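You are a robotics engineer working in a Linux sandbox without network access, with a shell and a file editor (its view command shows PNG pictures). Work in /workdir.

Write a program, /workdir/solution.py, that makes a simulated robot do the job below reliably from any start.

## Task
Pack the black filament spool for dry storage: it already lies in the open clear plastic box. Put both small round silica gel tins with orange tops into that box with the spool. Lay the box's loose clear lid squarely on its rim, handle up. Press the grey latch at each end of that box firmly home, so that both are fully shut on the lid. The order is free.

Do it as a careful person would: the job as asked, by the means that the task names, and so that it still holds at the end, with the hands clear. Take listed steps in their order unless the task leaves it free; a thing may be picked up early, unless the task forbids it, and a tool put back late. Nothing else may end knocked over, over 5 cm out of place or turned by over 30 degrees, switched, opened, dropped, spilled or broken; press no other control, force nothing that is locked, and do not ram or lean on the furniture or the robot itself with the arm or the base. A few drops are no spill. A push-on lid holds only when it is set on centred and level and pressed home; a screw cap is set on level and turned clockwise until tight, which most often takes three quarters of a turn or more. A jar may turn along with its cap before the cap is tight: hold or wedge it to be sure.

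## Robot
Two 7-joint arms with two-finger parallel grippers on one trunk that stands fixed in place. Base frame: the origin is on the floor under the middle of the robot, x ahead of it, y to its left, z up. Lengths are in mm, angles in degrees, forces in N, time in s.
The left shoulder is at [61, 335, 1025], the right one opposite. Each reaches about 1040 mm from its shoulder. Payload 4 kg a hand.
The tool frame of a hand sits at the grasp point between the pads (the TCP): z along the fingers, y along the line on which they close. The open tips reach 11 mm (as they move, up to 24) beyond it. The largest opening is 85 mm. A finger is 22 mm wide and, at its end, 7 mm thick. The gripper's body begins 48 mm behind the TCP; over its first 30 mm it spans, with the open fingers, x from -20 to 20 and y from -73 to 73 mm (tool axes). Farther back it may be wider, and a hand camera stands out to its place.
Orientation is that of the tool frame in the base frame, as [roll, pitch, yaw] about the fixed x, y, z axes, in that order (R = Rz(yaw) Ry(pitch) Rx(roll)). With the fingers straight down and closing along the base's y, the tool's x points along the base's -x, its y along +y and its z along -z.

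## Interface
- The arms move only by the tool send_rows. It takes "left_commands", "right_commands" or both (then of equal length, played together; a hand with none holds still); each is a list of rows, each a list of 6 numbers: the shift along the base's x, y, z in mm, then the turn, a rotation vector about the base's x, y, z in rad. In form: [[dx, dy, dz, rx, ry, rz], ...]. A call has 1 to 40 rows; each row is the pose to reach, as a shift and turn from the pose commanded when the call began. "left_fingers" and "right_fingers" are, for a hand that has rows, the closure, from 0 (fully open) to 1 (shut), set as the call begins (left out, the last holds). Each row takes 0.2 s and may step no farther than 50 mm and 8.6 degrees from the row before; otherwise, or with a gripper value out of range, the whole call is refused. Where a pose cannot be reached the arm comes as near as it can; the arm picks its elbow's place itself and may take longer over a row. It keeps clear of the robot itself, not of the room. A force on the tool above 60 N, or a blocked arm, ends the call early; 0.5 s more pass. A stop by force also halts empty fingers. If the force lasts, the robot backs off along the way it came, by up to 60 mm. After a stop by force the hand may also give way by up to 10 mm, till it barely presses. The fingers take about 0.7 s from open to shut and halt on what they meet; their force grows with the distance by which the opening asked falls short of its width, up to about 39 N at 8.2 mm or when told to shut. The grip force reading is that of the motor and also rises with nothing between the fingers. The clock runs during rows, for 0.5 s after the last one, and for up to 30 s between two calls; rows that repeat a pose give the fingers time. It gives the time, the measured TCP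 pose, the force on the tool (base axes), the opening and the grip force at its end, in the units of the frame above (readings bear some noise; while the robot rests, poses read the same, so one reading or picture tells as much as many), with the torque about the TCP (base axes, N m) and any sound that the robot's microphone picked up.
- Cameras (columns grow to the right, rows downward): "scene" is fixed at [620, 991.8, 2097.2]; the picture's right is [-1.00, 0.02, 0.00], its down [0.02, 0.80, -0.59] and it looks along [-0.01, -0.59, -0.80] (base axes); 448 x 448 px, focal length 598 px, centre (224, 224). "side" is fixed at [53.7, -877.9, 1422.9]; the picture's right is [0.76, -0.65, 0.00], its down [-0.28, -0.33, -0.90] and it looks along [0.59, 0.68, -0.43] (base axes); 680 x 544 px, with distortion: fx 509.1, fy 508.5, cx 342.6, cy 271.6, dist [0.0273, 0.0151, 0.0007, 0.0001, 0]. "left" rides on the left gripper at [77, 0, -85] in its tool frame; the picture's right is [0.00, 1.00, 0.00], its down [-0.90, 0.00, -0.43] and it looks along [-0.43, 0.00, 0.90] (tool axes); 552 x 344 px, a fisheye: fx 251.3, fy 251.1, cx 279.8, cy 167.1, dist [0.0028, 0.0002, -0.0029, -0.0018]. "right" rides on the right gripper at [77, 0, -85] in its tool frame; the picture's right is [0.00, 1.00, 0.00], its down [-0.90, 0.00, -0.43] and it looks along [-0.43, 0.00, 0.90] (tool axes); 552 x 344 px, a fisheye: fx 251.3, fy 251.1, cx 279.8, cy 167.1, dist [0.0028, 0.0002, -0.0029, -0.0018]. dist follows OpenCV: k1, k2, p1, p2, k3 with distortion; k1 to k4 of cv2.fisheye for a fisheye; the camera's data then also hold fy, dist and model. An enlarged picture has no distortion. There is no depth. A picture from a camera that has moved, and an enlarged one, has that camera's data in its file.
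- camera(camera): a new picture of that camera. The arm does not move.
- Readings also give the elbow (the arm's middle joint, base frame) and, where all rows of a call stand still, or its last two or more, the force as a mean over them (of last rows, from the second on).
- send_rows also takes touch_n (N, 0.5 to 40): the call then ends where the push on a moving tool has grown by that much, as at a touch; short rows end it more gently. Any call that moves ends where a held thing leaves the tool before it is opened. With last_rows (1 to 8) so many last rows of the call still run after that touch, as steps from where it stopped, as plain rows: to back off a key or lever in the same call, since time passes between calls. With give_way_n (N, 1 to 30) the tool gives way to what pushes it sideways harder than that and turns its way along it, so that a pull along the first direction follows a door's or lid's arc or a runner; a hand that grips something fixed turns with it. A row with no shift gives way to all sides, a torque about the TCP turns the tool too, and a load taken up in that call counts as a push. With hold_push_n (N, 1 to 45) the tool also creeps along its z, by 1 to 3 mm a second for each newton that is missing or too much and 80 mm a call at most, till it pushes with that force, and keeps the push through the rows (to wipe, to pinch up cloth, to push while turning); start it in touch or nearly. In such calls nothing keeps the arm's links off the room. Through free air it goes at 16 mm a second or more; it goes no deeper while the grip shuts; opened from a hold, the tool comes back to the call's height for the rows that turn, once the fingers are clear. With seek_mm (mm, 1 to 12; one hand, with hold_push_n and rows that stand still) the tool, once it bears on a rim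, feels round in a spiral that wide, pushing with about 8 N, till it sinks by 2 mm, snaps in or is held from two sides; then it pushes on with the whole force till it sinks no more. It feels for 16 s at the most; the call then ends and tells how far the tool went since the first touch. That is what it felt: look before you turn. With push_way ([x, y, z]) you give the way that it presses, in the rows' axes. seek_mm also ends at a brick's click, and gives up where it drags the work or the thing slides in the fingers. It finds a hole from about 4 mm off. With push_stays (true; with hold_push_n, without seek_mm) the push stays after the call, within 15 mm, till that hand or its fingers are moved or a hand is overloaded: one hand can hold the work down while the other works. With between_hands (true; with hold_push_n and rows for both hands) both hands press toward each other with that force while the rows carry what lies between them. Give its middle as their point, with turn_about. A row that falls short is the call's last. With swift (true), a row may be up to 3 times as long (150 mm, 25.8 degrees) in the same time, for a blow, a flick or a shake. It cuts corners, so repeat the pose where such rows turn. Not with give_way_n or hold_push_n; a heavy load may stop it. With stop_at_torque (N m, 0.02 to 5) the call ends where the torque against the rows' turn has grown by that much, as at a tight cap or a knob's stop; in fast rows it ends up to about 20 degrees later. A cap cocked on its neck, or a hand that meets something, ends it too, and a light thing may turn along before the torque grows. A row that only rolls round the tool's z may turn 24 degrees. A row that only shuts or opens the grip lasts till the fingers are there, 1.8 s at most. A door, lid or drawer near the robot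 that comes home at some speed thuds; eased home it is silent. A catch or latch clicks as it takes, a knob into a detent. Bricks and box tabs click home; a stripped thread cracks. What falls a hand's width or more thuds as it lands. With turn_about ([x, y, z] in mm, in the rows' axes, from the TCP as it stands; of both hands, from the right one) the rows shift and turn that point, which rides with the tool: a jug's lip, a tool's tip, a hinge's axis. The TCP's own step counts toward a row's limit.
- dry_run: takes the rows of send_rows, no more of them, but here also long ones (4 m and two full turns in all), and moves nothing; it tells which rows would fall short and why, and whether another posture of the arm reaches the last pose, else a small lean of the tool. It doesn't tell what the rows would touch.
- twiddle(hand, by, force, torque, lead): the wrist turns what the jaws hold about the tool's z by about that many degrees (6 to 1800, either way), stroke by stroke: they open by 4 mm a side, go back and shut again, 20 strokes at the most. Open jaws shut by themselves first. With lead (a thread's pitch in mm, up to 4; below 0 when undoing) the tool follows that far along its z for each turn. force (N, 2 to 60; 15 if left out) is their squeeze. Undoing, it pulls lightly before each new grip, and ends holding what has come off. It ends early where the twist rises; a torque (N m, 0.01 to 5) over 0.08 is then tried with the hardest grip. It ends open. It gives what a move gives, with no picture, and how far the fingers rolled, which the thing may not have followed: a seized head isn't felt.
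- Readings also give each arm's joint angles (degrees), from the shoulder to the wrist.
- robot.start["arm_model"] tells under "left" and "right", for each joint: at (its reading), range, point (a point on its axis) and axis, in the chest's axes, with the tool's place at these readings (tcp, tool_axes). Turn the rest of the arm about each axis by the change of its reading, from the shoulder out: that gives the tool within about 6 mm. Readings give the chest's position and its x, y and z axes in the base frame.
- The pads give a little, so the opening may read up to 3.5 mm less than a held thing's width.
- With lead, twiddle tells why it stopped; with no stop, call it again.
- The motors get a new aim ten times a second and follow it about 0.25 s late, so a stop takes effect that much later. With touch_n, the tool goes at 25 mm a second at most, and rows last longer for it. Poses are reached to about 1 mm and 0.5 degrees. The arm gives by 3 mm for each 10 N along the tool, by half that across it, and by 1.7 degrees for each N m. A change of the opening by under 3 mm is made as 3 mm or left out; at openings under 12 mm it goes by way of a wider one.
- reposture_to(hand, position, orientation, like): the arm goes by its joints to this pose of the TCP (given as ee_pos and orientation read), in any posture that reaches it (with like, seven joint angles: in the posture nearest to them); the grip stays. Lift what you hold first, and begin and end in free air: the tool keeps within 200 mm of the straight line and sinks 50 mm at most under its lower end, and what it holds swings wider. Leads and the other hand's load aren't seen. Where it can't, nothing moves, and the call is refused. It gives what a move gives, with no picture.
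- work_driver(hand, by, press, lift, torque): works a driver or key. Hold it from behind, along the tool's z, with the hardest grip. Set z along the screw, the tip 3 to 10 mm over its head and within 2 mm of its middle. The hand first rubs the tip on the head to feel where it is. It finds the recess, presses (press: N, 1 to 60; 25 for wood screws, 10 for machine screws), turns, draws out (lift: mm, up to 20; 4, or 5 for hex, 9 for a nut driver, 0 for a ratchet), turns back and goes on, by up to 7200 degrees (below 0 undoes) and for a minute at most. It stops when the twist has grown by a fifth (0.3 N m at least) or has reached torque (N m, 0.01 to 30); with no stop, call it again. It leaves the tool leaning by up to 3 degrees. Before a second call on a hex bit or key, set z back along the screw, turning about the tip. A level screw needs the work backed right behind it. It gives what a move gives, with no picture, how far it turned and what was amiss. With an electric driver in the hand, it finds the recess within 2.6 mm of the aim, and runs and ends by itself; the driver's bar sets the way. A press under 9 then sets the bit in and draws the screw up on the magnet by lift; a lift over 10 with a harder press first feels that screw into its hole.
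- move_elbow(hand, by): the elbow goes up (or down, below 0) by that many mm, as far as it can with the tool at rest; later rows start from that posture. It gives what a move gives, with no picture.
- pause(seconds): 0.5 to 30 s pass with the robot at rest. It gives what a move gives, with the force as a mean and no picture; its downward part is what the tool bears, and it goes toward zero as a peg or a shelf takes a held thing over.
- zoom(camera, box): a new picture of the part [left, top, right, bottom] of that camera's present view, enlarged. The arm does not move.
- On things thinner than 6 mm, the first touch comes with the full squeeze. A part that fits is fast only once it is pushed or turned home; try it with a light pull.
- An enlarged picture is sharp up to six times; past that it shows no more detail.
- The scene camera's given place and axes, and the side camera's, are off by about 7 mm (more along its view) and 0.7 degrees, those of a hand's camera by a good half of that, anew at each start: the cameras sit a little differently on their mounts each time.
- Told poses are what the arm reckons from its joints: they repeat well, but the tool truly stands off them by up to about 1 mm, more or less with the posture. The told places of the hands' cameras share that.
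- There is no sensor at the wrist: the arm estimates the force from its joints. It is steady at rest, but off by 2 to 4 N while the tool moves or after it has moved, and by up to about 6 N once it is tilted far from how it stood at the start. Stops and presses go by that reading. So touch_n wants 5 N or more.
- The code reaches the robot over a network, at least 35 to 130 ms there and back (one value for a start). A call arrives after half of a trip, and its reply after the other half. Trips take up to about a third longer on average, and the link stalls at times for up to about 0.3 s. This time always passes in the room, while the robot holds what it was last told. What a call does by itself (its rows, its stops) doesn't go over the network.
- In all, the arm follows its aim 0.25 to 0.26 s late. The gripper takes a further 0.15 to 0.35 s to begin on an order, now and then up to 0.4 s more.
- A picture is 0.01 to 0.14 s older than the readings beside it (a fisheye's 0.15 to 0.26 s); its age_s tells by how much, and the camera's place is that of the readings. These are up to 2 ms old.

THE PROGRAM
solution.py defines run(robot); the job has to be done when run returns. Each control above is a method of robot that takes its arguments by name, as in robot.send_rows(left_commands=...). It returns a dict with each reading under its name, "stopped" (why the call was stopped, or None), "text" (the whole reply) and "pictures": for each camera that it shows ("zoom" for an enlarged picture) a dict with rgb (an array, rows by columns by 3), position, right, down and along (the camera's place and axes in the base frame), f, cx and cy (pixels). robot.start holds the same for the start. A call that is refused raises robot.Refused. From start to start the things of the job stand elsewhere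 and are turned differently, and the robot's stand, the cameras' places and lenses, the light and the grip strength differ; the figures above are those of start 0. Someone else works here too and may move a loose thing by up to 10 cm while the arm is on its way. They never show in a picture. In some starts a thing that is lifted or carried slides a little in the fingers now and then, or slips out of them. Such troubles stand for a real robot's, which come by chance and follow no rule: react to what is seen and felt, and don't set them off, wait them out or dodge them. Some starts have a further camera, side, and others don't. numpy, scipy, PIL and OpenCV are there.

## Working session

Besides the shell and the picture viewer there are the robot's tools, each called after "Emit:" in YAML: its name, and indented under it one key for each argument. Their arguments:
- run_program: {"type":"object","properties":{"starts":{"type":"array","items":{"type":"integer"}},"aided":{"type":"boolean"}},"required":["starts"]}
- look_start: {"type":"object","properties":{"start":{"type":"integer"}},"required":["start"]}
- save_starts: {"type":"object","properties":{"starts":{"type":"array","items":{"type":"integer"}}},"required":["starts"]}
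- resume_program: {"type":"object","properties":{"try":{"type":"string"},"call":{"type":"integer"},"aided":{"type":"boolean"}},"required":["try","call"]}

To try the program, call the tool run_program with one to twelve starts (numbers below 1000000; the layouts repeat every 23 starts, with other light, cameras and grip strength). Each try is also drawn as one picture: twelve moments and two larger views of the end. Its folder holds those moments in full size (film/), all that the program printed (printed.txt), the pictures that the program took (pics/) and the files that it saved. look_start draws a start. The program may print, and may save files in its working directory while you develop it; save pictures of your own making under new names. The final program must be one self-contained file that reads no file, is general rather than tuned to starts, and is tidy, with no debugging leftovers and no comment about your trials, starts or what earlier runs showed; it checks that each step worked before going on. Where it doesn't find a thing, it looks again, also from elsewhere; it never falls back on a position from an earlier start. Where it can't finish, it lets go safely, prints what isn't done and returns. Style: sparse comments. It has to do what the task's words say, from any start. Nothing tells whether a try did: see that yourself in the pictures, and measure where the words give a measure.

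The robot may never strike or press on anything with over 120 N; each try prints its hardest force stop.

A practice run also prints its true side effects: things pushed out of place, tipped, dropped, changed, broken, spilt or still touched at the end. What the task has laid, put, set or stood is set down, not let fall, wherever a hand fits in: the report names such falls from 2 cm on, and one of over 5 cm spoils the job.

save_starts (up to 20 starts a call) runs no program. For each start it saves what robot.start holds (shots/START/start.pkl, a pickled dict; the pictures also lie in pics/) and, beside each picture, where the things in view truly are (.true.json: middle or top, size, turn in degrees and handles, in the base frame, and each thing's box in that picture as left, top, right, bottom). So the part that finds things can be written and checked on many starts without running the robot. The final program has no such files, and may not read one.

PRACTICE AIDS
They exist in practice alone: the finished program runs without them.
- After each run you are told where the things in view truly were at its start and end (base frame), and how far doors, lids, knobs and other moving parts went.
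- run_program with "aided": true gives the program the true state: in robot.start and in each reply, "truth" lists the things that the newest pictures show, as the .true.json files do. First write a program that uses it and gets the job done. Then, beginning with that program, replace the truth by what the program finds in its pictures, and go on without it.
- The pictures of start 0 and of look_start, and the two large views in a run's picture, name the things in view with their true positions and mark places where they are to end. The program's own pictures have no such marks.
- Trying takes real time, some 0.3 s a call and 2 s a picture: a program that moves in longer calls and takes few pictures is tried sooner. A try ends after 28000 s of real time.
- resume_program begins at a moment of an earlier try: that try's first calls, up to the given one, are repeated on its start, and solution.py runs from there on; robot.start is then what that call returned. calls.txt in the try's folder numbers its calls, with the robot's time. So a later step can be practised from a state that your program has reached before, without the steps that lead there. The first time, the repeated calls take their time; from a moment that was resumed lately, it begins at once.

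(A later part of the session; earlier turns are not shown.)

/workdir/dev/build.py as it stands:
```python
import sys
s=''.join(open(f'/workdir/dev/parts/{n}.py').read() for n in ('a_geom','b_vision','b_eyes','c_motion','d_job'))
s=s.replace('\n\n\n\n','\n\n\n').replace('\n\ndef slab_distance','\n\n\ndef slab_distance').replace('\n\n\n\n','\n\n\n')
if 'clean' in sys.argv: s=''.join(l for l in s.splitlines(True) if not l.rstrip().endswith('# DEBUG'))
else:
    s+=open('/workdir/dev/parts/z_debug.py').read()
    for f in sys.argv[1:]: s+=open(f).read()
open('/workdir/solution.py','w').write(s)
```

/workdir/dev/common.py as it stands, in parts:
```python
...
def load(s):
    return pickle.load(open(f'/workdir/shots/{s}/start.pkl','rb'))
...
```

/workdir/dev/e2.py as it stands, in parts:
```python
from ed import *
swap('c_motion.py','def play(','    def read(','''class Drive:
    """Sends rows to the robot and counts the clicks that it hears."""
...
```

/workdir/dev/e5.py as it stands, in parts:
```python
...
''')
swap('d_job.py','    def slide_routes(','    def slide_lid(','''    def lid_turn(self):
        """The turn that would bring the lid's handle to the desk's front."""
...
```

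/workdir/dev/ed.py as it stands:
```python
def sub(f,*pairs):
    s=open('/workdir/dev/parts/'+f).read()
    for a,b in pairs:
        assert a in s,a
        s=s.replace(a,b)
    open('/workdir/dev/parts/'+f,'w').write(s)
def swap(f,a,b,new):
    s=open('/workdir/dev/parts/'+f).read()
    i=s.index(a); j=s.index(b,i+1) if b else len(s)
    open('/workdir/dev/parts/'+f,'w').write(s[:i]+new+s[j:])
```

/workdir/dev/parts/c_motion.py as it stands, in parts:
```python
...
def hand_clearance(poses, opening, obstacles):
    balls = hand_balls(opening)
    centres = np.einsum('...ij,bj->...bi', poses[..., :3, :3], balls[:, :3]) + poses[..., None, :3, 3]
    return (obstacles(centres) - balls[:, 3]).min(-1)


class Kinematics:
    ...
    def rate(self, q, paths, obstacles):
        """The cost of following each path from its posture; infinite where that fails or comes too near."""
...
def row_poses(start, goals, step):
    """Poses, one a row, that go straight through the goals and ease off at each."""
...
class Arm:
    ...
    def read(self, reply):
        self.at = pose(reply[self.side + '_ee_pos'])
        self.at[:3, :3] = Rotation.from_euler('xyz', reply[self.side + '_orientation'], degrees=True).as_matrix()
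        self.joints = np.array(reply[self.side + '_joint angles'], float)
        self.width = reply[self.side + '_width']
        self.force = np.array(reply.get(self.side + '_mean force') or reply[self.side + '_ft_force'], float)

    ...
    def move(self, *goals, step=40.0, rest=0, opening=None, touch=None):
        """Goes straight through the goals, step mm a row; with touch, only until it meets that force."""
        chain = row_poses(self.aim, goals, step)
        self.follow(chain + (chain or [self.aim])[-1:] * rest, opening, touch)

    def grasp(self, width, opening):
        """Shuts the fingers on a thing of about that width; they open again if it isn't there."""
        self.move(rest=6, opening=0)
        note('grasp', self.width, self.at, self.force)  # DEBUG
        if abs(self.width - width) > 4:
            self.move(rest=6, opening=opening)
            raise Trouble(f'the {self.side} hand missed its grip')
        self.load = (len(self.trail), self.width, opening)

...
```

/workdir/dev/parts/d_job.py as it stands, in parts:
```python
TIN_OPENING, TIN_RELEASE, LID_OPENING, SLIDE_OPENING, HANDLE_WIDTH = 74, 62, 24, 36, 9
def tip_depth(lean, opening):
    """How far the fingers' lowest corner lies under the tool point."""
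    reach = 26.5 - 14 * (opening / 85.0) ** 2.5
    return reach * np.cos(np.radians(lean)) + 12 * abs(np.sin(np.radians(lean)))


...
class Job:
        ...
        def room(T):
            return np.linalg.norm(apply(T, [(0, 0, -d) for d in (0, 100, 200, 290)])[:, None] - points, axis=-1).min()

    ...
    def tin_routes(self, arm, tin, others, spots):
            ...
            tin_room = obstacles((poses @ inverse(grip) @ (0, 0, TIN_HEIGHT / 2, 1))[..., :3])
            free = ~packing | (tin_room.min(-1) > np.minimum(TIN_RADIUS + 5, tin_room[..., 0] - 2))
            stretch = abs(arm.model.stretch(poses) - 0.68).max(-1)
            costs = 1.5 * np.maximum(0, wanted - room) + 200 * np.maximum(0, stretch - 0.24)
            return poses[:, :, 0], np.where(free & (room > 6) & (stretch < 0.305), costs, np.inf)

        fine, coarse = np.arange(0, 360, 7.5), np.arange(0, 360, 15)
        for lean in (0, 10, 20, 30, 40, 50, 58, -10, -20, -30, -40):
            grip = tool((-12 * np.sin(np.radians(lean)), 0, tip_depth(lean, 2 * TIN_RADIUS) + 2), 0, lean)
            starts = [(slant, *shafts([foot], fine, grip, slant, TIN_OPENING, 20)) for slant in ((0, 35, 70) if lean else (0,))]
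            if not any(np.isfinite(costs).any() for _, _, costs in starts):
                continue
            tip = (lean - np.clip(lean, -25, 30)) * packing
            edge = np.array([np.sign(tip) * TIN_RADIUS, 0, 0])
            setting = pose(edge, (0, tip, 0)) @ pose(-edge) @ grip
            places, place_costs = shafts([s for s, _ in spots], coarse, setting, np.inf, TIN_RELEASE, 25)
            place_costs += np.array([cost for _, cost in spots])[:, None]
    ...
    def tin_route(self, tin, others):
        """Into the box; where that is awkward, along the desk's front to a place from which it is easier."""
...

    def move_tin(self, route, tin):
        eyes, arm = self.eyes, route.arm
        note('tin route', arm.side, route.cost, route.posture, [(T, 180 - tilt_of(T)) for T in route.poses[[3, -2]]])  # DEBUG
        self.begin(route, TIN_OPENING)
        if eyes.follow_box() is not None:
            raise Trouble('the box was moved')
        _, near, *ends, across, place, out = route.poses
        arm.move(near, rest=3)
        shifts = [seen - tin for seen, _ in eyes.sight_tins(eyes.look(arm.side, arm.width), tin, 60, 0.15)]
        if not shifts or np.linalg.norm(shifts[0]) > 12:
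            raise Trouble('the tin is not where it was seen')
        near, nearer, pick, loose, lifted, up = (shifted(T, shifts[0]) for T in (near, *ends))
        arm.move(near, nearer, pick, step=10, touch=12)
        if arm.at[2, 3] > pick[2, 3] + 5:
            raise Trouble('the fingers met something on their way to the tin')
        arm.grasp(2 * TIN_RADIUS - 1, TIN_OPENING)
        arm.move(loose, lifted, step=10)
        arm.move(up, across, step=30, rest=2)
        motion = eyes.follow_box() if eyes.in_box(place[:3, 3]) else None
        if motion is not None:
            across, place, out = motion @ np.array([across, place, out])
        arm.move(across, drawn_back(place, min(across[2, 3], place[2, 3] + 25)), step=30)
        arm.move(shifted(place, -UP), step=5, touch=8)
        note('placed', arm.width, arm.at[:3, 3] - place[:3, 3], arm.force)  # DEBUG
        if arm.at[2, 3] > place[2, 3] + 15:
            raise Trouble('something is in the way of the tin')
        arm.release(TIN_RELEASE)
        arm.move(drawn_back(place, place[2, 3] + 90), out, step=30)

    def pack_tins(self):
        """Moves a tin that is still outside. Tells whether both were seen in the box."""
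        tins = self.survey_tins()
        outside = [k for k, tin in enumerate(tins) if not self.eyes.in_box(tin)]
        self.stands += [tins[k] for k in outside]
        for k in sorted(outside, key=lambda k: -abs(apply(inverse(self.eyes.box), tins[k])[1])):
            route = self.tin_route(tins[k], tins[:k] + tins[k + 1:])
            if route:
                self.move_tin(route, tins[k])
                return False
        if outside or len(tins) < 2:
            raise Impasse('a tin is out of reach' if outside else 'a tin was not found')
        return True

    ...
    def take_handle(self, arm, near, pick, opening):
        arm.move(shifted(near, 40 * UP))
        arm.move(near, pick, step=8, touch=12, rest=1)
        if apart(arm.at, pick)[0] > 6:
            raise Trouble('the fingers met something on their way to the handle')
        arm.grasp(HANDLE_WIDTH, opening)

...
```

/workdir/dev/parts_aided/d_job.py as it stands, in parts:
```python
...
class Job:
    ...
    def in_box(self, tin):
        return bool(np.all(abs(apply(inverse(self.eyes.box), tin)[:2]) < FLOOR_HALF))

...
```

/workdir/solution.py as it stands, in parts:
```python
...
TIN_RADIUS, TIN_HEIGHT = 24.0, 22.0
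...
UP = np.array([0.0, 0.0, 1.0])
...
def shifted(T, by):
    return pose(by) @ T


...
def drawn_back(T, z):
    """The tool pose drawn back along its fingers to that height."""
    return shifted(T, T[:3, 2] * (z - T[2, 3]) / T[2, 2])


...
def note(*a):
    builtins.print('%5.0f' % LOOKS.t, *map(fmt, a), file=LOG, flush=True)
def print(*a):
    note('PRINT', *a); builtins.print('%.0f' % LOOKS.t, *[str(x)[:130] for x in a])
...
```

```bash
cd /workdir/dev; cat parts/b_vision.py
```

```text
GREY = np.float32([99.5, 94, 103])
ON_A_PLANE, ON_A_RIM = (100, 100, 0.001, 0.001, 0.001, 30), (100, 100, 3, 0.7, 0.7, 30)
NUDGES = [pose(*(0.01 * unit).reshape(2, 3)) for unit in np.eye(6)]


def block(x, y, z, frame=np.eye(4), opaque=False):
    """A block from its ranges in a frame: its pose, its half size and whether it is opaque."""
    low, high = np.array([x, y, z], float).T
    return frame @ pose((low + high) / 2), abs(high - low) / 2, opaque


def latch_blocks(end, angle):
    frame = latch_frame(end, angle)
    return [block((-LATCH_HALF, LATCH_HALF), (-3, 1), (-2, 53), frame, True),
            block((-LATCH_HALF, LATCH_HALF), (-3, 16), (49, 53), frame, True),
            block((-60, 60), (-12, -3), (44, 48), frame, True)]


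def box_blocks(angles):
    (x, y), z = BOX_HALF - 1.2, (RIM - 6, RIM - 1)
    bars = [block((s * x, s * (x - 8.5)), (-y, y), z) for s in (-1, 1)]
    bars += [block((-x, x), (s * y, s * (y - 8.5)), z) for s in (-1, 1)]
    return bars + [b for end in (-1, 1) for b in latch_blocks(end, angles[end])]


def handle_blocks():
    y = (HANDLE_Y - 4, HANDLE_Y + 4)
    return [block((-40, 40), y, (HANDLE_Z - 3, HANDLE_Z + 3))] + [block((s * 45, s * 53), y, (LID_TOP, 36)) for s in (-1, 1)]


def lid_blocks():
    (x, y), blocks = LID_HALF, []
    for s in (-1, 1):
        blocks += [block((s * 156, s * 170.3), (-212, 212), (16, 21)), block((-x, x), (s * 199, s * 212.5), (17, 22)),
                   block((-x, x), (s * (y - 3.5), s * y), (2, LID_TOP))]
        blocks += [block((s * (x - 6), s * x), (t * 212, t * y), (2, LID_TOP)) for t in (-1, 1)]
    return blocks


def crosses(eye, points, blocks):
    """Whether the sight line to each point meets one of the blocks: before the point, and anywhere."""
    before, anywhere = np.zeros((2, len(points)), bool)
    for frame, half, _ in blocks:
        start = apply(inverse(frame), eye)
        way = apply(inverse(frame), points) - start + 1e-9
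        ends = np.stack([(-half - start) / way, (half - start) / way])
        enter, leave = ends.min(0).max(1), ends.max(0).min(1)
        anywhere |= enter < leave
        before |= (enter < leave) & (enter < 1)
    return before, anywhere


def silhouette(blocks, eye, spacing=8.0):
    """Points on the blocks' outlines as seen from the eye: place, direction, way inward and opacity."""
    parts = []
    for frame, half, opaque in blocks:
        local = apply(inverse(frame), eye)
        for axis, first, second in itertools.product(range(3), (-1, 1), (-1, 1)):
            corner = half * np.roll([0, first, second], axis)
            if half[axis] >= spacing and (local * corner > corner ** 2).sum() == 1:
                count = int(2 * half[axis] / spacing)
                along = (np.arange(count) - (count - 1) / 2)[:, None] * spacing * frame[:3, axis]
                inward = -frame[:3, :3] @ corner / np.linalg.norm(corner)
                parts.append(np.c_[apply(frame, corner) + along, np.tile([*frame[:3, axis], *inward, opaque], (count, 1))])
    points, ways, inward, opaque = np.split(np.concatenate(parts), [3, 6, 9], axis=1)
    opaque = opaque[:, 0] > 0
    sight = points - eye
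    outward = np.cross(ways, sight)
    outward *= -np.sign((outward * inward).sum(1, keepdims=True)) / np.linalg.norm(outward, axis=1, keepdims=True)
    before, anywhere = crosses(eye, points + 1.5 * outward, [b for b in blocks if b[2]])
    shown = ~np.where(opaque, anywhere, before)
    return points[shown], ways[shown], -outward[shown], opaque[shown]


class Mount:
    """How a camera sits off its told place: shift and turn, with what is expected of them and how firmly."""

    def __init__(self, shift, turn):
        self.offset, self.expected = np.zeros((2, 6))
        self.firmness = np.diag(np.repeat([shift, turn], 3) ** -2.0) * 5

    def use_fingers(self, view):
        """Takes in where the light strips on the open fingers lie in a hand camera's picture."""
        for side in (-1, 1):
            strip = np.array([11, side * 46.2, -8.6])
            y, z = np.meshgrid(np.arange(-88, 89) / 4, np.arange(-168, 169) / 4)
            pixels = view.pixels(apply(inverse(CAMERA), strip + np.stack([0 * y, y, z], -1)))
            patch = sample(view.light, pixels)

            def edge(size, axis, inside, outside):
                mean = cv2.blur(patch, size)
                return np.sqrt(np.maximum(0, np.roll(mean, inside, axis) - np.roll(mean, outside, axis)))

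            score = sum(edge((7, 131), 1, 7 * s, 16 * s) + 0.6 * edge((17, 7), 0, 65 * s, 75 * s) for s in (-1, 1))
            score = cv2.GaussianBlur(score, (0, 0), 1.5)[80:-80, 20:-20]
            if score.max() > 1.5:
                seen = pixels[80:-80, 20:-20].reshape(-1, 2)[score.argmax()]
                told, *moved = (view.pixels(apply(inverse(CAMERA @ N), strip)) for N in [np.eye(4), *NUDGES])
                slopes = 100 * (np.array(moved) - told)
                firmness = self.firmness + 30 * slopes @ slopes.T
                self.expected = np.linalg.solve(firmness, self.firmness @ self.expected + 30 * slopes @ (seen - told))
                self.offset, self.firmness = self.expected, firmness


class View:
    """A picture with its camera. Clear plastic shows as a pull towards grey, a latch as a light patch."""

    def __init__(self, picture, mount, opening=None):
        self.picture, self.mount = picture, mount
        self.told = np.eye(4)
        self.told[:3] = np.array([picture[k] for k in ('right', 'down', 'along', 'position')], float).T
        self.free = np.zeros(picture['rgb'].shape[:2], np.uint8)
        self.free[3:-3, 3:-3] = 1
        if picture.get('model') == 'fisheye':
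            rows, columns = np.indices(self.free.shape)
            self.free[np.hypot(columns - picture['cx'], rows - picture['cy']) > 1.06 * picture['f']] = 0
        if opening is not None:
            for *centre, radius in hand_balls(opening):
                place = apply(inverse(CAMERA), centre)
                if place[2] > 20:
                    size = picture['f'] * np.arcsin(min(1.0, (radius + 4) / np.linalg.norm(place)))
                    cv2.circle(self.free, tuple(int(v) for v in self.pixels(place)), int(size), 0, -1)
        rgb = cv2.GaussianBlur(picture['rgb'].astype(np.float32), (0, 0), 0.7)
        self.rgb = rgb * np.float32(85 / max(np.median(rgb.mean(-1)[self.free > 0]), 5))
        tint = self.rgb - GREY
        tint -= 0.2 * tint.mean(-1, keepdims=True)
        self.veil = -np.log(np.linalg.norm(tint, axis=-1) + 12)
        self.light = np.log(self.rgb.min(-1) + 15)

    @property
    def pose(self):
        return self.told @ pose(*self.mount.offset.reshape(2, 3))

    def pixels(self, local):
        """Where points that are given in the camera's frame lie in the picture."""
        picture, (x, y, z) = self.picture, np.moveaxis(local, -1, 0)
        if picture.get('model') == 'fisheye':
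            radius = np.hypot(x, y) + 1e-9
            angle = np.minimum(np.arctan2(radius, z), 1.5)
            scale = angle * np.polyval([*picture['dist'][::-1], 1], angle ** 2) / radius
            x, y = x * scale, y * scale
        else:
            x, y = np.clip(np.array([x, y]) / np.maximum(z, 1), -1.5, 1.5)
            if picture.get('dist') is not None:
                (k1, k2, p1, p2, k3), r2 = picture['dist'], np.minimum(x * x + y * y, 1)
                gain = 1 + r2 * (k1 + r2 * (k2 + r2 * k3))
                x, y = x * gain + 2 * p1 * x * y + p2 * (r2 + 2 * x * x), y * gain + 2 * p2 * x * y + p1 * (r2 + 2 * y * y)
        return np.stack([picture['cx'] + picture['f'] * x, picture['cy'] + picture.get('fy', picture['f']) * y], -1) - 0.5

    def project(self, points):
        return self.pixels(apply(inverse(self.pose), points))


def sample(image, pixels):
    pixels = pixels.astype(np.float32)
    grid = pixels.reshape(len(pixels), -1, 2)
    return cv2.remap(image, grid, None, cv2.INTER_LINEAR).reshape(pixels.shape[:-1] + image.shape[2:])


class Edges:
    """How well a thing's outlines meet the edges in a view, for small changes of the thing's and the camera's pose."""

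    def __init__(self, view, blocks, at, blur, reach):
        to_camera = inverse(view.pose) @ at
        points, ways, inward, opaque = silhouette(blocks, inverse(to_camera)[:3, 3])
        local = apply(to_camera, points)
        pixels = view.pixels(local)
        tangents = view.pixels(apply(to_camera, points + ways)) - pixels
        normals = tangents[:, ::-1] * (1, -1) / (np.linalg.norm(tangents, axis=1, keepdims=True) + 1e-9)
        normals *= np.sign((normals * (view.pixels(apply(to_camera, points + inward)) - pixels)).sum(1, keepdims=True))
        offsets = np.arange(-reach, reach + 0.1, 0.5)
        grid = (pixels[:, None, None] + np.array([-3, -1, 1, 3])[:, None, None] * tangents[:, None, None]
                + offsets[:, None] * normals[:, None, None])
        values = np.where(opaque[:, None], sample(view.light, grid).mean(1), sample(view.veil, grid).mean(1))
        steps = gaussian_filter1d(values, 2 * blur, order=1, mode='nearest') * 5 * blur
        free = minimum_filter1d(sample(view.free, pixels[:, None] + offsets[:, None] * normals[:, None]), 7, mode='nearest')
        weights = np.where(opaque, 2.0, 1.0) * np.minimum(1, 2.5 * np.linalg.norm(tangents, axis=1))
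        self.table = steps / np.hypot(steps, 0.3) * free * weights[:, None]
        self.weights, self.reach, self.pixels = weights * free[:, len(offsets) // 2], reach, pixels
        moved = [apply(to_camera @ N, points) for N in NUDGES] + [apply(inverse(N), local) for N in NUDGES]
        self.slopes = 100 * ((view.pixels(np.array(moved)) - pixels) * normals).sum(-1).T

    def read(self, offsets):
        """The match of each point at these offsets, and its slope."""
        place = np.clip(2 * (offsets + self.reach), 0, self.table.shape[1] - 1.001)
        index, rows = place.astype(int), np.arange(len(self.table))
        low, high = self.table[rows, index], self.table[rows, index + 1]
        return low + (place - index) * (high - low), 2 * (high - low)


def match(view, blocks, at, least=100.0):
    """The share of the outlines in view that meets edges; it counts for less where under least of them is in view."""
    edges = Edges(view, blocks, at, 1.0, 5)
    return edges.table[:, 10].sum() / max(edges.weights.sum(), least)


def snap(views, blocks, at, span, turn):
    """The pose with the best match among shifts of up to span and turns of up to turn."""
    shifts = np.linspace(-span, span, 2 * int(span / 3) + 1)
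    grid = np.array(list(itertools.product(shifts, shifts, np.linspace(-turn, turn, 2 * int(turn / 0.8) + 1))))
    scores = 0
    for view in views:
        edges = Edges(view, blocks, at, 1.5, 30)
        scores = scores + edges.read(grid @ edges.slopes[:, [0, 1, 5]].T)[0].sum(1)
    x, y, yaw = grid[np.argmax(scores)]
    return at @ flat(x, y, 0, yaw)


def refine(views, blocks, at, play=ON_A_PLANE, calibrate=False):
    """Fits the thing's pose within its play; with calibrate, also the mount of the camera that took the views."""
    mount, strain = views[0].mount, np.zeros(12)
    firmness = block_diag(np.diag(np.array(play) ** -2.0), mount.firmness if calibrate else 1e9 * np.eye(6))
    strain[6:] = (mount.offset - mount.expected) * calibrate
    for blur in (2.0, 1.2, 0.8):
        edges, change = [Edges(view, blocks, at, blur, 10) for view in views], np.zeros(12)
        curvature = firmness + sum(e.slopes.T * e.weights @ e.slopes for e in edges) / (2 * blur ** 2)
        for _ in range(20):
            pull = sum(e.read(e.slopes @ change)[1] @ e.slopes for e in edges)
            change += np.linalg.solve(curvature, pull - firmness @ (strain + change))
        strain += change
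        at = at @ pose(change[:3], change[3:6])
        mount.offset = mount.offset + change[6:] * calibrate
    return at


def plan_view(view, image, centre, half, step):
    """The image as it lies on the level plane through centre, x along the columns; also what of it is in view."""
    line = np.arange(-(half // step), half // step + 1) * step
    points = np.stack(np.broadcast_arrays(line, line[:, None], 0.0), -1) + centre
    pixels = view.project(points)
    return sample(image, pixels), sample(view.free, pixels) > 0, points


def search(view, blocks, z, level, centre, half, yaws=range(0, 180, 2)):
    """Likely poses at height z of a thing that is much alike at both ends and has its main outline at that level."""
    step, size, fields = 4.0, 85, []
    centre = np.array([*centre[:2], level])
    for image in (view.veil, view.light):
        plan, free, points = plan_view(view, image, centre, half + size * step, step)
        slope = np.stack(np.gradient(cv2.GaussianBlur(plan, (0, 0), 0.8))[::-1], -1)
        fields.append(slope / np.hypot(np.linalg.norm(slope, axis=-1, keepdims=True), 0.1) * minimum_filter(free, 5)[..., None])
    fields, eye, scores = np.concatenate(fields, -1).astype(np.float32), view.pose[:3, 3], []
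    for yaw in yaws:
        at = flat(*centre[:2], z, yaw)
        edge, _, inward, opaque = silhouette(blocks, apply(inverse(at), eye))
        rays = apply(at, [edge, edge + inward]) - eye
        edge, inner = ((eye + rays * (level - eye[2]) / rays[..., 2:] - centre) / step)[..., :2]
        columns, rows = np.clip(np.rint(edge).astype(int) + size, 0, 2 * size).T
        kernel = np.zeros((2 * size + 1, 2 * size + 1, 2, 2), np.float32)
        np.add.at(kernel, (rows, columns, opaque.astype(int)),
                  (inner - edge) / np.linalg.norm(inner - edge, axis=1, keepdims=True) * (1 + opaque[:, None]))
        scores.append(cv2.matchTemplate(fields, kernel.reshape(len(kernel), -1, 4), cv2.TM_CCORR))
    best, points = np.argmax(scores, 0), points[size:-size, size:-size]
    return [flat(*points[p][:2], z, yaws[best[p]]) for p in peaks(np.max(scores, 0), 0, 9)[:5]]


def fit(views, blocks, at, span=9.0):
    return refine(views, blocks, snap(views, blocks, at, span, span / 5.5))


def best_match(view, blocks, poses, least=100.0):
    """The best of the likely poses, once fitted, and its match."""
    found = [fit([view], blocks, at, 12) for at in poses]
    return max(((at, match(view, blocks, at, least)) for at in found), key=lambda f: f[1], default=(None, 0.0))


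def ring(inner, outer, step, sectors=1):
    """Averaging kernels for the sectors of a ring."""
    line = np.arange(-(outer // step), outer // step + 1) * step
    radius, sector = np.hypot(line, line[:, None]), (bearing((line, line[:, None])) + 180) * sectors // 360 % sectors
    kernels = [((radius >= inner) & (radius <= outer) & (sector == k)).astype(np.float32) for k in range(sectors)]
    return [k / k.sum() for k in kernels]


def peaks(score, least, spacing):
    rows, columns = np.nonzero((score >= least) & (score == cv2.dilate(score, np.ones((spacing, spacing)))))
    return sorted(zip(rows, columns), key=lambda p: -score[p])


def find_tins(view, centre, half):
    """Orange discs in silver rings at the height of centre: their middles and scores, the best first."""
    rgb = view.rgb
    orange = (rgb[..., 0] - rgb[..., 2]) / (rgb[..., 0] + rgb[..., 2] + 30)
    plan, free, points = plan_view(view, orange, centre, half, 2.0)
    plan = np.where(free, plan, 0.15).astype(np.float32)
    inside = np.min([cv2.filter2D(plan, -1, k) for k in ring(0, 13, 2.0, 4)], 0)
    around = np.sort([cv2.filter2D(plan, -1, k) for k in ring(19, 23, 2.0, 8)], 0)
    score, found = np.where(free, inside - around[-2], 0), []
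    for peak in peaks(score, 0.08, 19)[:6]:
        place = points[peak]
        for _ in range(3):
            patch, _, near = plan_view(view, orange, place, 21, 0.5)
            share = np.clip((patch - around[4][peak]) / (inside[peak] - around[4][peak]) * 2 - 0.5, 0, 1)
            share *= np.linalg.norm(near - place, axis=-1) < 20
            place = (near * share[..., None]).sum((0, 1)) / share.sum()
        found.append((place, float(score[peak])))
    return found


def find_spool(view, box):
    """The middle of the darkest disc of the spool's size in the box."""
    plan, free, points = plan_view(view, np.log(view.rgb.max(-1) + 15), apply(box, (0, 0, SPOOL_TOP)), 280, 4.0)
    plan = np.where(free, plan, np.median(plan)).astype(np.float32)
    score = sum(sign * cv2.filter2D(plan, -1, ring(*radii, 4.0)[0]) for sign, radii in ((1, (105, 117)), (-1, (60, 95))))
    fits = np.all(abs(apply(inverse(box), points)[..., :2]) < FLOOR_HALF + 12 - SPOOL_RADIUS, axis=-1)
    return points[fits][score[fits].argmax()]
```

```bash
cd /workdir/dev; cat parts/b_eyes.py parts/z_debug.py e_slip.py ed.py brief.py; ls /workdir /workdir/tries 2>/dev/null | head -100
```

```text
def facing(at, direction):
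    """The pose, turned half round if its x points against that direction."""
    return at if at[:2, 0] @ direction[:2] >= 0 else at @ flat(0, 0, 0, 180)


def offset(A, B):
    """How far apart two poses of the box or the lid are at their worst corner, whichever way round they lie."""
    corners = outline(LID_HALF, count=2)
    return np.linalg.norm((apply(A, corners) - apply(facing(B, A[:3, 0]), corners))[:, :2], axis=1).max()


def handle_clarity(views, lid):
    edges = [Edges(view, handle_blocks(), lid, 1.0, 5) for view in views]
    return sum(abs(e.table[:, 9:12]).sum() / 3 for e in edges) / max(20, sum(e.weights.sum() for e in edges))


class Eyes:
    """Takes pictures and keeps what they have shown of the box, the spool, the tins and the lid."""

    def __init__(self, robot):
        self.robot = robot
        self.mounts = {name: Mount(3, 0.3) if name in SIDES else Mount(7, 0.7) for name in robot.start['pictures']}
        self.fixed = sorted(name for name in self.mounts if name not in SIDES)
        self.calibrated = set()
        self.box = self.box_in_scene = self.spool = self.lid = None
        self.tins, self.angles = [], {-1: LATCH_OPEN, 1: LATCH_OPEN}

    def look(self, camera, opening=None):
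        reply = self.robot.camera(camera=camera)
        view = View(reply['pictures'][camera], self.mounts[camera], opening)
        if camera in SIDES and camera not in self.calibrated and opening > 84:
            view.mount.use_fingers(view)
        LOOKS.add(camera, reply)  # DEBUG
        return view

    def latches(self):
        return [b for end in (-1, 1) for b in latch_blocks(end, self.angles[end])]

    def sight_box(self, view, centre, half):
        blocks = box_blocks(self.angles)
        box, score = best_match(view, blocks, search(view, blocks, DESK, DESK + RIM, centre, half))
        note('box seen', score and box, score)  # DEBUG
        return (facing(box, box[:3, 3]), score) if score > 0 else (None, 0.0)

    def box_guesses(self):
        if self.box is not None:
            yield self.box
        for camera in self.fixed:
            box, score = self.sight_box(self.look(camera), (650, 100), 550)
            if score > 0.3:
                self.box_in_scene = box if camera == 'scene' else self.box_in_scene
                yield box
        for heading in (0, 30, -30, 60, -60):
            yield flat(*(750 * towards(heading))[:2], DESK, heading)

    def fit_box(self, views, camera):
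        """Fits the box, its latches and, the first time, that camera's mount. Tells whether every view agrees."""
        for end in (-1, 1):
            self.angles[end] = max(range(0, 91, 10), key=lambda angle: 0.1 * (angle == LATCH_OPEN) + np.mean(
                [match(view, latch_blocks(end, angle), self.box, 20) for view in views]))
        blocks, before = box_blocks(self.angles), views[0].mount.offset
        self.box = refine(views, blocks, fit(views, blocks, self.box), calibrate=len(views) > 2)
        note('box fit', camera, self.box, [match(view, blocks, self.box) for view in views], [match(view, self.latches(), self.box) for view in views], self.angles)  # DEBUG
        if min(match(view, part, self.box) for view in views for part in (blocks, self.latches())) < 0.3:
            views[0].mount.offset = before
            return False
        if len(views) > 2:
            self.calibrated.add(camera)
        self.spool = find_spool(views[0], self.box)
        return True

    def follow_box(self):
        """Checks from the scene camera whether the box has been moved; if so, gives that motion."""
        if self.box_in_scene is None:
            return None
        view, latches, was = self.look('scene'), self.latches(), self.box_in_scene
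        stayed = match(view, latches, refine([view], latches, was))
        likely = search(view, latches, DESK, DESK + PIVOT_Z + 20, was[:3, 3], 130, yaw_of(was) + np.arange(-24, 25, 2))
        now, score = best_match(view, latches, likely)
        note('follow', stayed, score, score and offset(was, now))  # DEBUG
        if score < max(0.5, stayed + 0.15) or offset(was, now) < 10:
            return None
        self.box_in_scene = facing(now, was[:3, 0])
        motion = self.box @ inverse(was) @ self.box_in_scene @ inverse(self.box)
        self.box, self.spool = motion @ self.box, apply(motion, self.spool)
        return motion

    def in_box(self, point):
        return bool(np.all(abs(apply(inverse(self.box), point)[:2]) < FLOOR_HALF + 10))

    def sight_tins(self, view, centre, half, least=0.2):
        found = find_tins(view, np.array([*centre[:2], DESK + TIN_HEIGHT]), half)
        note('tins', [(top[:2], score) for top, score in found])  # DEBUG
        return [(top - TIN_HEIGHT / 2 * UP, score) for top, score in found if score >= least]

    def add_tins(self, view, centre, half):
        """Keeps the two clearest tins of those known and those in the view."""
        found, self.tins = sorted(self.tins + self.sight_tins(view, centre, half), key=lambda t: -t[1]), []
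        for tin, score in found:
            if len(self.tins) < 2 and all(np.linalg.norm(tin - other) > 35 for other, _ in self.tins):
                self.tins.append((tin, score))

    def tin_guesses(self):
        for camera in self.fixed:
            yield from (tin for tin, _ in self.sight_tins(self.look(camera), self.box[:3, 3], 750, 0.1)[:3])
        for x, y in ((0, 130), (0, -130), (-200, 300), (-200, 0), (-200, -300), (0, 450), (0, -450)):
            yield apply(self.box, (x, y, TIN_HEIGHT))

    def sight_lid(self, view, centre, half):
        lid, score = best_match(view, lid_blocks(), search(view, lid_blocks(), DESK, DESK + LID_TOP + 3, centre, half), 450)
        note('lid seen', score and lid, score)  # DEBUG
        return lid, score

    def lid_guesses(self):
        if self.lid is not None:
            yield self.lid[:3, 3]
        found = [self.sight_lid(self.look(camera), self.box[:3, 3], 650) for camera in self.fixed]
        for lid, score in sorted(found, key=lambda f: -f[1]):
            if score > 0.15:
                yield lid[:3, 3]
        for x, y in ((0, -500), (0, 500), (-150, -750), (-150, 750), (-380, 0), (380, 0)):
            yield apply(self.box, (x, y, 0))

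    def fit_lid(self, views, lid):
        """Fits the lid on the desk and turns it so that its handle is where the views show it. Tells whether they agree."""
        lid = fit(views, lid_blocks(), lid)
        (other, _), (clarity, lid) = sorted(((handle_clarity(views, at), at) for at in (lid, lid @ flat(0, 0, 0, 180))),
                                            key=lambda f: f[0])
        note('lid fit', lid, [match(view, lid_blocks(), lid, 450) for view in views], clarity, other)  # DEBUG
        found = clarity > other + 0.08 and min(match(view, lid_blocks(), lid, 450) for view in views) > 0.28
        self.lid = lid if found else self.lid
        return found

    def fit_lid_on_box(self, views):
        """Fits the lid where it lies on the box. Tells whether it is there."""
        def score(at):
            return np.mean([match(view, blocks, at, 450) for view in views]) * (1 + handle_clarity(views, at))

        blocks, z = lid_blocks(), DESK + RIM - SKIRT
        likely = [raised(self.lid, z), *search(views[-1], blocks, z, z + LID_TOP + 3, self.box[:3, 3], 110)]
        found = [refine(views, blocks, fit(views, blocks, facing(at, self.lid[:3, 0])), ON_A_RIM) for at in likely]
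        self.lid = max(found, key=lambda at: score(at) + 0.08 * (at is found[0]))
        note('lid on box', self.box, inverse(self.box) @ self.lid, tilt_of(self.lid), score(self.lid), handle_clarity(views, self.lid), offset(self.box, self.lid), self.angles)  # DEBUG
        return score(self.lid) > 0.55


import json, builtins, time, traceback
LOG = open('log.txt', 'w')
def fmt(v):
    if isinstance(v, np.ndarray) and v.shape == (4, 4): return '<%.1f %.1f %.1f |%.1f>' % (*v[:3, 3], yaw_of(v))
    if isinstance(v, (list, tuple, np.ndarray)): return '[' + ' '.join(map(fmt, v)) + ']'
    if isinstance(v, (float, np.floating)): return ('%.2f' if abs(v) < 3 else '%.1f' if abs(v) < 50 else '%.0f') % v
    return str(v)
def note(*a):
    builtins.print('%5.0f' % LOOKS.t, *map(fmt, a), file=LOG, flush=True)
def print(*a):
    note('PRINT', *a); builtins.print('%.0f' % LOOKS.t, *[str(x)[:130] for x in a])
class Looks:
    log = []; t = 0; calls = 0
    def add(self, camera, reply):
        import sys
        keep = [o for o in reply.get('truth', []) if o['name'].startswith(('low storage', 'silica'))]
        tag = sys._getframe(3).f_code.co_name + '.' + sys._getframe(2).f_code.co_name
        self.log.append(dict(tag=tag, camera=camera, truth=keep, width=sys._getframe(1).f_locals['opening'], mount=[float(x) for x in sys._getframe(1).f_locals['view'].mount.offset]))
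        json.dump(self.log, open('looks.json', 'w'))
        note('look#%d' % (len(self.log) - 1), 'call', self.calls, tag, camera, *[(o['name'][-5:], o.get('centre') or o.get('top'), o.get('yaw', ''), o.get('now', '')) for o in keep if o['name'] != 'low storage box'])
LOOKS = Looks()
def SPOIL(): return np.eye(4)
plain_run = run
def run(robot):
    def spy(name):
        f = getattr(robot, name)
        def g(**kw):
            reply = f(**kw); LOOKS.t = reply.get('t', LOOKS.t); LOOKS.calls += 1
            extra = [l for l in reply.get('text', '').split('\n') if l.startswith('heard')]
            if extra or reply.get('stopped'): note('  >> call', LOOKS.calls, str(extra), str(reply['stopped'])[:80])
            return reply
        setattr(robot, name, g)
    for name in ('send_rows', 'reposture_to', 'camera'): spy(name)
    plain_run(robot)
    note('cpu', time.process_time())

def run(robot):
    np.set_printoptions(suppress=True, precision=1, legacy='1.25')
    d = Drive(robot); L = Arm(d, 'left')
    def st(tag):
        r = robot.camera(camera='left')
        tins = [o for o in r['truth'] if o['name'].startswith('silica') and o['centre'][0] < 230]
        builtins.print(tag, 'w', L.width, [(o['centre'], np.array(o['centre']) - L.at[:3, 3], o.get('tilt')) for o in tins])
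        return tins
    base = shifted(L.aim, -DEEP * UP)
    L.follow([base] * 6, opening=OPEN)
    try:
        L.move(shifted(base, 5 * UP), shifted(base, 35 * UP), step=10)
        L.move(shifted(base, 275 * UP), step=STEP, rest=2); st('up')
    except Trouble as t:
        builtins.print(str(t)[:70], L.at[2, 3] - base[2, 3]); st('lost'); L.move(rest=8, opening=74); T = st('later')
DEEP, OPEN, STEP = 0, 43, 30
def sub(f,*pairs):
    s=open('/workdir/dev/parts/'+f).read()
    for a,b in pairs:
        assert a in s,a
        s=s.replace(a,b)
    open('/workdir/dev/parts/'+f,'w').write(s)
def swap(f,a,b,new):
    s=open('/workdir/dev/parts/'+f).read()
    i=s.index(a); j=s.index(b,i+1) if b else len(s)
    open('/workdir/dev/parts/'+f,'w').write(s[:i]+new+s[j:])
import sys,glob,re
pat=sys.argv[2] if len(sys.argv)>2 else 'PRINT|box fit|lid fit|lid route|tin route|seat|touched|lidded|press|cpu|thud|left the'
for d in sorted(glob.glob(f'/workdir/runs/{sys.argv[1]}*')):
    print('==',d.split('/')[-1])
    for l in open(d+'/log.txt'):
        if re.search(pat,l) and 'look#' not in l or 'look#' in pat and 'look#' in l: print(l.rstrip()[:int(sys.argv[3]) if len(sys.argv)>3 else 135])
/workdir:
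dev
pics
runs
shots
solution.py
start0
```

```bash
cd /workdir/runs; ls | tail -20; ls 024_start9; cat 024_start9/printed.txt | head; cut -c1-200 024_start9/log.txt | sed -n 1,40p; head -30 024_start9/calls.txt | cut -c1-160
```

```text
020_start9
021_start1
022_start0
022_start10
022_start11
022_start14
022_start20
022_start4
022_start8
022_start9
023_start13
024_start0
024_start10
024_start11
024_start13
024_start14
024_start9
025_start9
026_start9
027_start9
calls.txt
film
film.png
log.txt
looks.json
pics
printed.txt
solution.py
46 The left arm stopped: stopped in row 6 (left hand): the held thing left the tool; the commanded pose is now the measured one.
195 A tin was not found.
231 A tin was not found.
231 Not done: the tins are not both in the box.
    0 look#0 call 1 study_box.box_guesses scene
    0 box seen <476.9 557.7 740.0 |45.0> 0.67
    0 view left [477 558 980] 0 [<434.5 535.0 1275.9 |28.2> 4.7 None]
    9 look#1 call 3 study_box.views left
    9 box seen <497.3 561.4 740.0 |45.5> 0.76
    9 view left [497 561 980] -45 [<393.8 594.1 1259.4 |-17.6> 9.3 None]
   14 look#2 call 5 study_box.views left
   14 view left [497 561 980] 45 [<447.7 404.8 1230.7 |72.4> 8.0 None]
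   14 park right [<404.2 -333.1 1190.0 |60.0> 578 [9.2 0.98 18.9 80 -9.7 95 68]]
   24 look#3 call 9 study_box.views left
   24 box fit left <493.1 565.3 740.0 |45.2> [0.77 0.75 0.70] [0.72 0.70 0.72] {-1: 70, 1: 70}
   24 tins [[[274 491] 0.26]]
   24 tins [[[276 492] 0.25] [[110 691] 0.15] [[911 375] 0.09]]
   24 tins [[[90 657] 0.27]]
   24 tin route left 11.3 None [[<89.7 657.2 765.1 |75.0> 0.00] [<369.2 617.9 769.1 |75.0> 0.00]]
   33 look#4 call 11 move_tin.follow_box scene
   33 follow 0.67 0.67 2.63
   37 look#5 call 13 pack_tins.move_tin left
   37 tins [[[90 656] 0.56]]
   43 grasp 48.0 <90.8 656.2 765.6 |75.0> [1.92 -0.39 0.16]
   46   >> call 17 ['heard: thud'] stopped in row 6 (left hand): the held thing left the tool; the commanded pose i
   46 PRINT The left arm stopped: stopped in row 6 (left hand): the held thing left the tool; the commanded pose is now the measured one.
   48   >> call 18 ['heard: thud'] None
   54 view left [493 565 980] 0 [<397.4 514.3 1259.4 |28.1> 4.0 None]
   58 look#6 call 23 study_box.views left
   58 box seen <494.2 565.4 740.0 |45.2> 0.76
   58 box fit left <494.3 565.3 740.0 |45.2> [0.76] [0.73] {-1: 70, 1: 70}
   58 tins [[[274 490] 0.14]]
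   58 look#7 call 24 survey_tins.tin_guesses scene
   58 tins [[[256 488] 0.23] [[1166 138] 0.08]]
   58 view left [256 488 751] 0 [<217.6 458.4 1126.9 |37.9> 0.00 None]
   63 look#8 call 26 survey_tins.views left
   63 tins [[[275 492] 0.47]]
   63 look#9 call 27 survey_tins.tin_guesses side
   63 tins [[[278 506] 0.33] [[1121 54] 0.13] [[304 -7.5] 0.08]]
   63 view left [1121 54 751] 0 [<829.0 130.1 1085.1 |-14.6> 18.0 None]
   69 look#10 call 29 survey_tins.views left
   69 tins []
   69 view left [402 657 762] 0 [<310.7 571.3 1119.7 |43.1> 4.0 None]
   76 look#11 call 32 survey_tins.views left
1 0.1 s camera
2 8.9 s send_rows
3 9.1 s camera
4 13.5 s send_rows
5 13.7 s camera
6 17.6 s reposture_to
7 19.1 s send_rows
8 23.5 s send_rows
9 23.6 s camera
10 33.3 s send_rows
11 33.4 s camera
12 36.6 s send_rows
13 36.8 s camera
14 40.5 s send_rows
15 42.9 s send_rows
16 44.6 s send_rows
17 46.4 s send_rows
18 47.8 s send_rows
19 50.6 s send_rows
20 52.7 s send_rows
21 54.1 s send_rows
22 57.8 s send_rows
23 57.9 s camera
24 59.8 s camera
25 62.8 s send_rows
26 63.0 s camera
27 63.1 s camera
28 69.1 s send_rows
29 69.2 s camera
30 70.2 s send_rows
```

View /workdir/runs/024_start9/film.png

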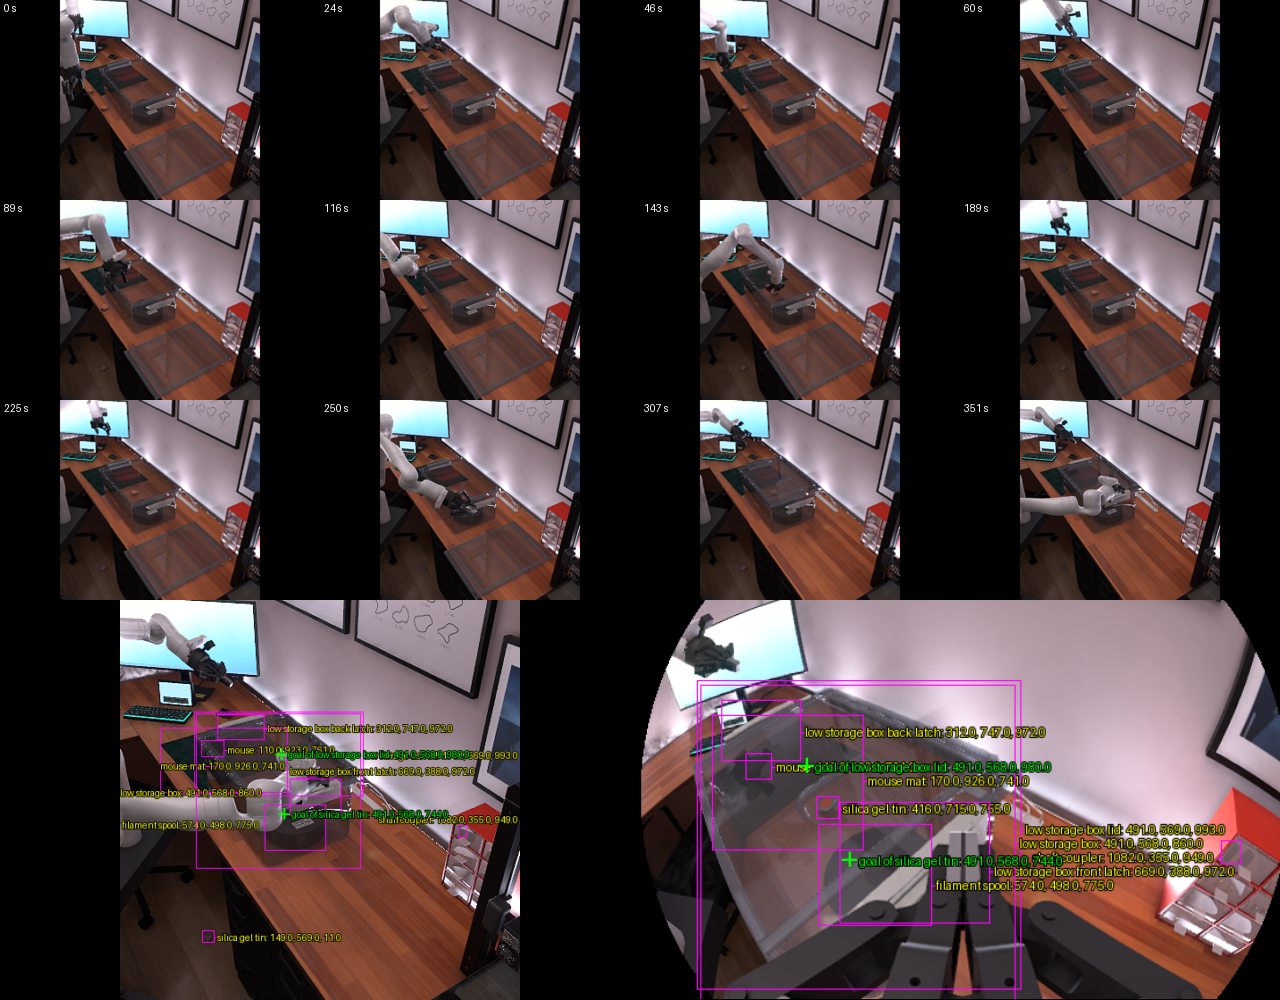

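```bash
cd /workdir/dev; python3 - <<'E'
from ed import *
sub('c_motion.py',
('''    def grasp(self, width, opening):
        """Shuts the fingers on a thing of about that width; they open again if it isn't there."""
        self.move(rest=6, opening=0)''','''    def grasp(self, width, opening, squeeze):
        """Shuts the fingers by squeeze on a thing of about that width; they open again if it isn't there."""
        self.move(rest=6, opening=width - squeeze)'''),
('abs(self.width - width) > 4:','abs(self.width - width) > 4:'))
sub('d_job.py',
('arm.grasp(2 * TIN_RADIUS - 1, TIN_OPENING)','arm.grasp(2 * TIN_RADIUS, TIN_OPENING, 5.5)'),
('arm.grasp(HANDLE_WIDTH, opening)','arm.grasp(HANDLE_WIDTH, opening, HANDLE_WIDTH)'),
('tip_depth(lean, 2 * TIN_RADIUS) + 2)','tip_depth(lean, 2 * TIN_RADIUS) + 1)'),
('''    def move_tin(self, route, tin):
''','''    def inland(self, arm, loose, lifted, up, across, others):
        """The poses that lift a held tin, shifted away from the desk's front edge as far as there is room."""
        obstacles = self.obstacles(others)
        for distance in (80, 60, 40, 20) if self.eyes.in_box(across[:3, 3]) else ():
            poses = [shifted(T, distance * self.eyes.box[:3, 0]) for T in (shifted(loose, 5 * UP), lifted, up)]
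            if (hand_clearance(np.array(row_poses(loose, poses, 15)), 2 * TIN_RADIUS, obstacles).min() > 20
                    and obstacles(np.array(row_poses(loose, poses, 15))[:, :3, 3] - 15 * UP).min() > TIN_RADIUS + 15
                    and arm.model.rate(arm.joints[None], np.array([[arm.aim, *poses, across]]), obstacles)[0] < 35):
                return poses
        return [lifted, up]

    def move_tin(self, route, tin, others):
'''),
('''        arm.move(loose, lifted, step=10)
        arm.move(up, across, step=30, rest=2)
''','''        *low, up = self.inland(arm, loose, lifted, up, across, others)
        note('inland', (up - pick)[:3, 3])  # DEBUG
        arm.move(loose, *low, step=10)
        arm.move(up, across, step=20, rest=2)
'''),
('''            route = self.tin_route(tins[k], tins[:k] + tins[k + 1:])
            if route:
                self.move_tin(route, tins[k])
''','''            others = tins[:k] + tins[k + 1:]
            route = self.tin_route(tins[k], others)
            if route:
                self.move_tin(route, tins[k], others)
'''),
('if arm.at[2, 3] > place[2, 3] + 15:','if arm.at[2, 3] > place[2, 3] + 19:'),
("drawn_back(place, min(across[2, 3], place[2, 3] + 25))","drawn_back(place, min(across[2, 3], place[2, 3] + 28))"),
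)
E
python3 build.py; python3 -c "import sys; sys.path.insert(0,'/workdir'); import ast; ast.parse(open('/workdir/solution.py').read())"; python3 - <<'E'
import json
for n in (0,9):
    t=json.load(open(f'/workdir/shots/{n}/pics/000_scene.true.json'))
    for o in (t if isinstance(t,list) else t.get('things',t)):
        print(n,{k:v for k,v in o.items() if k in('name','centre','top','size','yaw')})
E
```

```text
0 {'name': 'silica gel tin', 'centre': [584.0, 492.0, 751.0], 'size': [48.0, 48.0, 22.0], 'yaw': 89.0}
0 {'name': 'low storage box', 'top': [800.0, 100.0, 744.0], 'size': [285.0, 430.0], 'yaw': 0.0}
0 {'name': 'silica gel tin', 'centre': [581.0, 275.0, 751.0], 'size': [48.0, 48.0, 22.0], 'yaw': 94.0}
0 {'name': 'low storage box lid', 'centre': [780.0, -400.0, 765.0], 'size': [343.0, 498.0, 50.0], 'yaw': -90.0}
0 {'name': 'low storage box rim', 'top': [800.0, 100.0, 980.0], 'size': [16.0, 12.0], 'yaw': 0.0}
0 {'name': 'low storage box front latch', 'centre': [800.0, -182.0, 950.0]}
0 {'name': 'low storage box back latch', 'centre': [800.0, 382.0, 950.0]}
9 {'name': 'silica gel tin', 'centre': [92.0, 658.0, 751.0], 'size': [48.0, 48.0, 22.0], 'yaw': -45.0}
9 {'name': 'low storage box', 'top': [495.0, 566.0, 744.0], 'size': [285.0, 430.0], 'yaw': 45.0}
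9 {'name': 'silica gel tin', 'centre': [276.0, 491.0, 751.0], 'size': [48.0, 48.0, 22.0], 'yaw': 124.0}
9 {'name': 'low storage box lid', 'centre': [834.0, 198.0, 765.0], 'size': [343.0, 498.0, 50.0], 'yaw': -45.0}
9 {'name': 'low storage box rim', 'top': [495.0, 566.0, 980.0], 'size': [16.0, 12.0], 'yaw': 45.0}
9 {'name': 'low storage box front latch', 'centre': [695.0, 366.0, 950.0]}
9 {'name': 'low storage box back latch', 'centre': [295.0, 765.0, 950.0]}
```

```bash
cd /workdir/dev; python3 - <<'E'
import json,glob,numpy as np,os
for n in sorted(int(d) for d in os.listdir('/workdir/shots')):
    if n>22: continue
    T={}
    for f in glob.glob(f'/workdir/shots/{n}/pics/*.true.json'):
        t=json.load(open(f))
        for o in (t if isinstance(t,list) else t.get('things',t)):
            T[(o['name'],tuple(o.get('centre') or o.get('top')))]=o
    b=[o for o in T.values() if o['name']=='low storage box'][0]
    c=np.array(b.get('top') or b.get('centre'))[:2]; a=np.radians(b['yaw']); R=np.array([[np.cos(a),np.sin(a)],[-np.sin(a),np.cos(a)]])
    s=''
    for (nm,p),o in T.items():
        if nm.startswith('low') or nm.startswith('fila'): continue
        l=R@(np.array(p[:2])-c)
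        s+=f" {nm[-9:]}({l[0]:.0f},{l[1]:.0f})"
    print(n,b['yaw'],s)
E
```

```text
0 0.0  a gel tin(-216,392) a gel tin(-219,175)
1 0.0  a gel tin(-220,350) a gel tin(-212,195)
2 0.0  a gel tin(-220,350) a gel tin(-214,192)
3 0.0  a gel tin(-220,350) a gel tin(-214,223)
4 45.0  a gel tin(-220,350) a gel tin(-217,207)
5 0.0  a gel tin(-217,456) a gel tin(-220,280)
6 0.0  a gel tin(-220,377) a gel tin(-220,280)
7 0.0  a gel tin(-220,350) a gel tin(-218,227)
8 0.0  a gel tin(-220,350) a gel tin(-220,280)
9 45.0  a gel tin(-220,350) a gel tin(-208,102)
10 0.0  a gel tin(-223,381) a gel tin(-212,162)
11 45.0  a gel tin(-209,171) a gel tin(-221,280)
12 0.0  a gel tin(-220,350) a gel tin(-214,153)
13 0.0  a gel tin(-220,350) a gel tin(-220,280)
14 45.0  a gel tin(-220,350) a gel tin(-218,140)
15 0.0  a gel tin(-220,350) a gel tin(-222,222)
16 0.0  a gel tin(-220,350) a gel tin(-213,187)
17 0.0  a gel tin(-220,350) a gel tin(-212,163)
18 0.0  a gel tin(-220,408) a gel tin(-220,280)
19 0.0  a gel tin(-220,350) a gel tin(-208,202)
20 0.0  a gel tin(-218,159) a gel tin(-220,280)
21 0.0  a gel tin(-218,186) a gel tin(-220,280)
22 0.0  a gel tin(-220,350) a gel tin(-212,203)
```

```bash
cd /workdir/dev; python3 - <<'E'
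from ed import *
swap('d_job.py','    def inland(','    def move_tin(','''    def inland(self, arm, loose, lifted, up, across, others):
        """The poses that lift a held tin, shifted away from the desk's front edge as far as there is room."""
        obstacles = self.obstacles(others)
        for distance in (70, 50, 30) if self.eyes.in_box(across[:3, 3]) else ():
            poses = [shifted(T, distance * self.eyes.box[:3, 0]) for T in (shifted(loose, 10 * UP), lifted, up)]
            column = np.array(row_poses(loose, poses, 15))
            room = min(hand_clearance(column, 2 * TIN_RADIUS, obstacles).min(), obstacles(column[:, :3, 3]).min() - TIN_RADIUS)
            if room > 20 and arm.model.rate(arm.joints[None], np.array([[arm.aim, *poses, across]]), obstacles)[0] < 35:
                return poses
        return [lifted, up]

''')
E
python3 build.py
```

```text
(no output)
```

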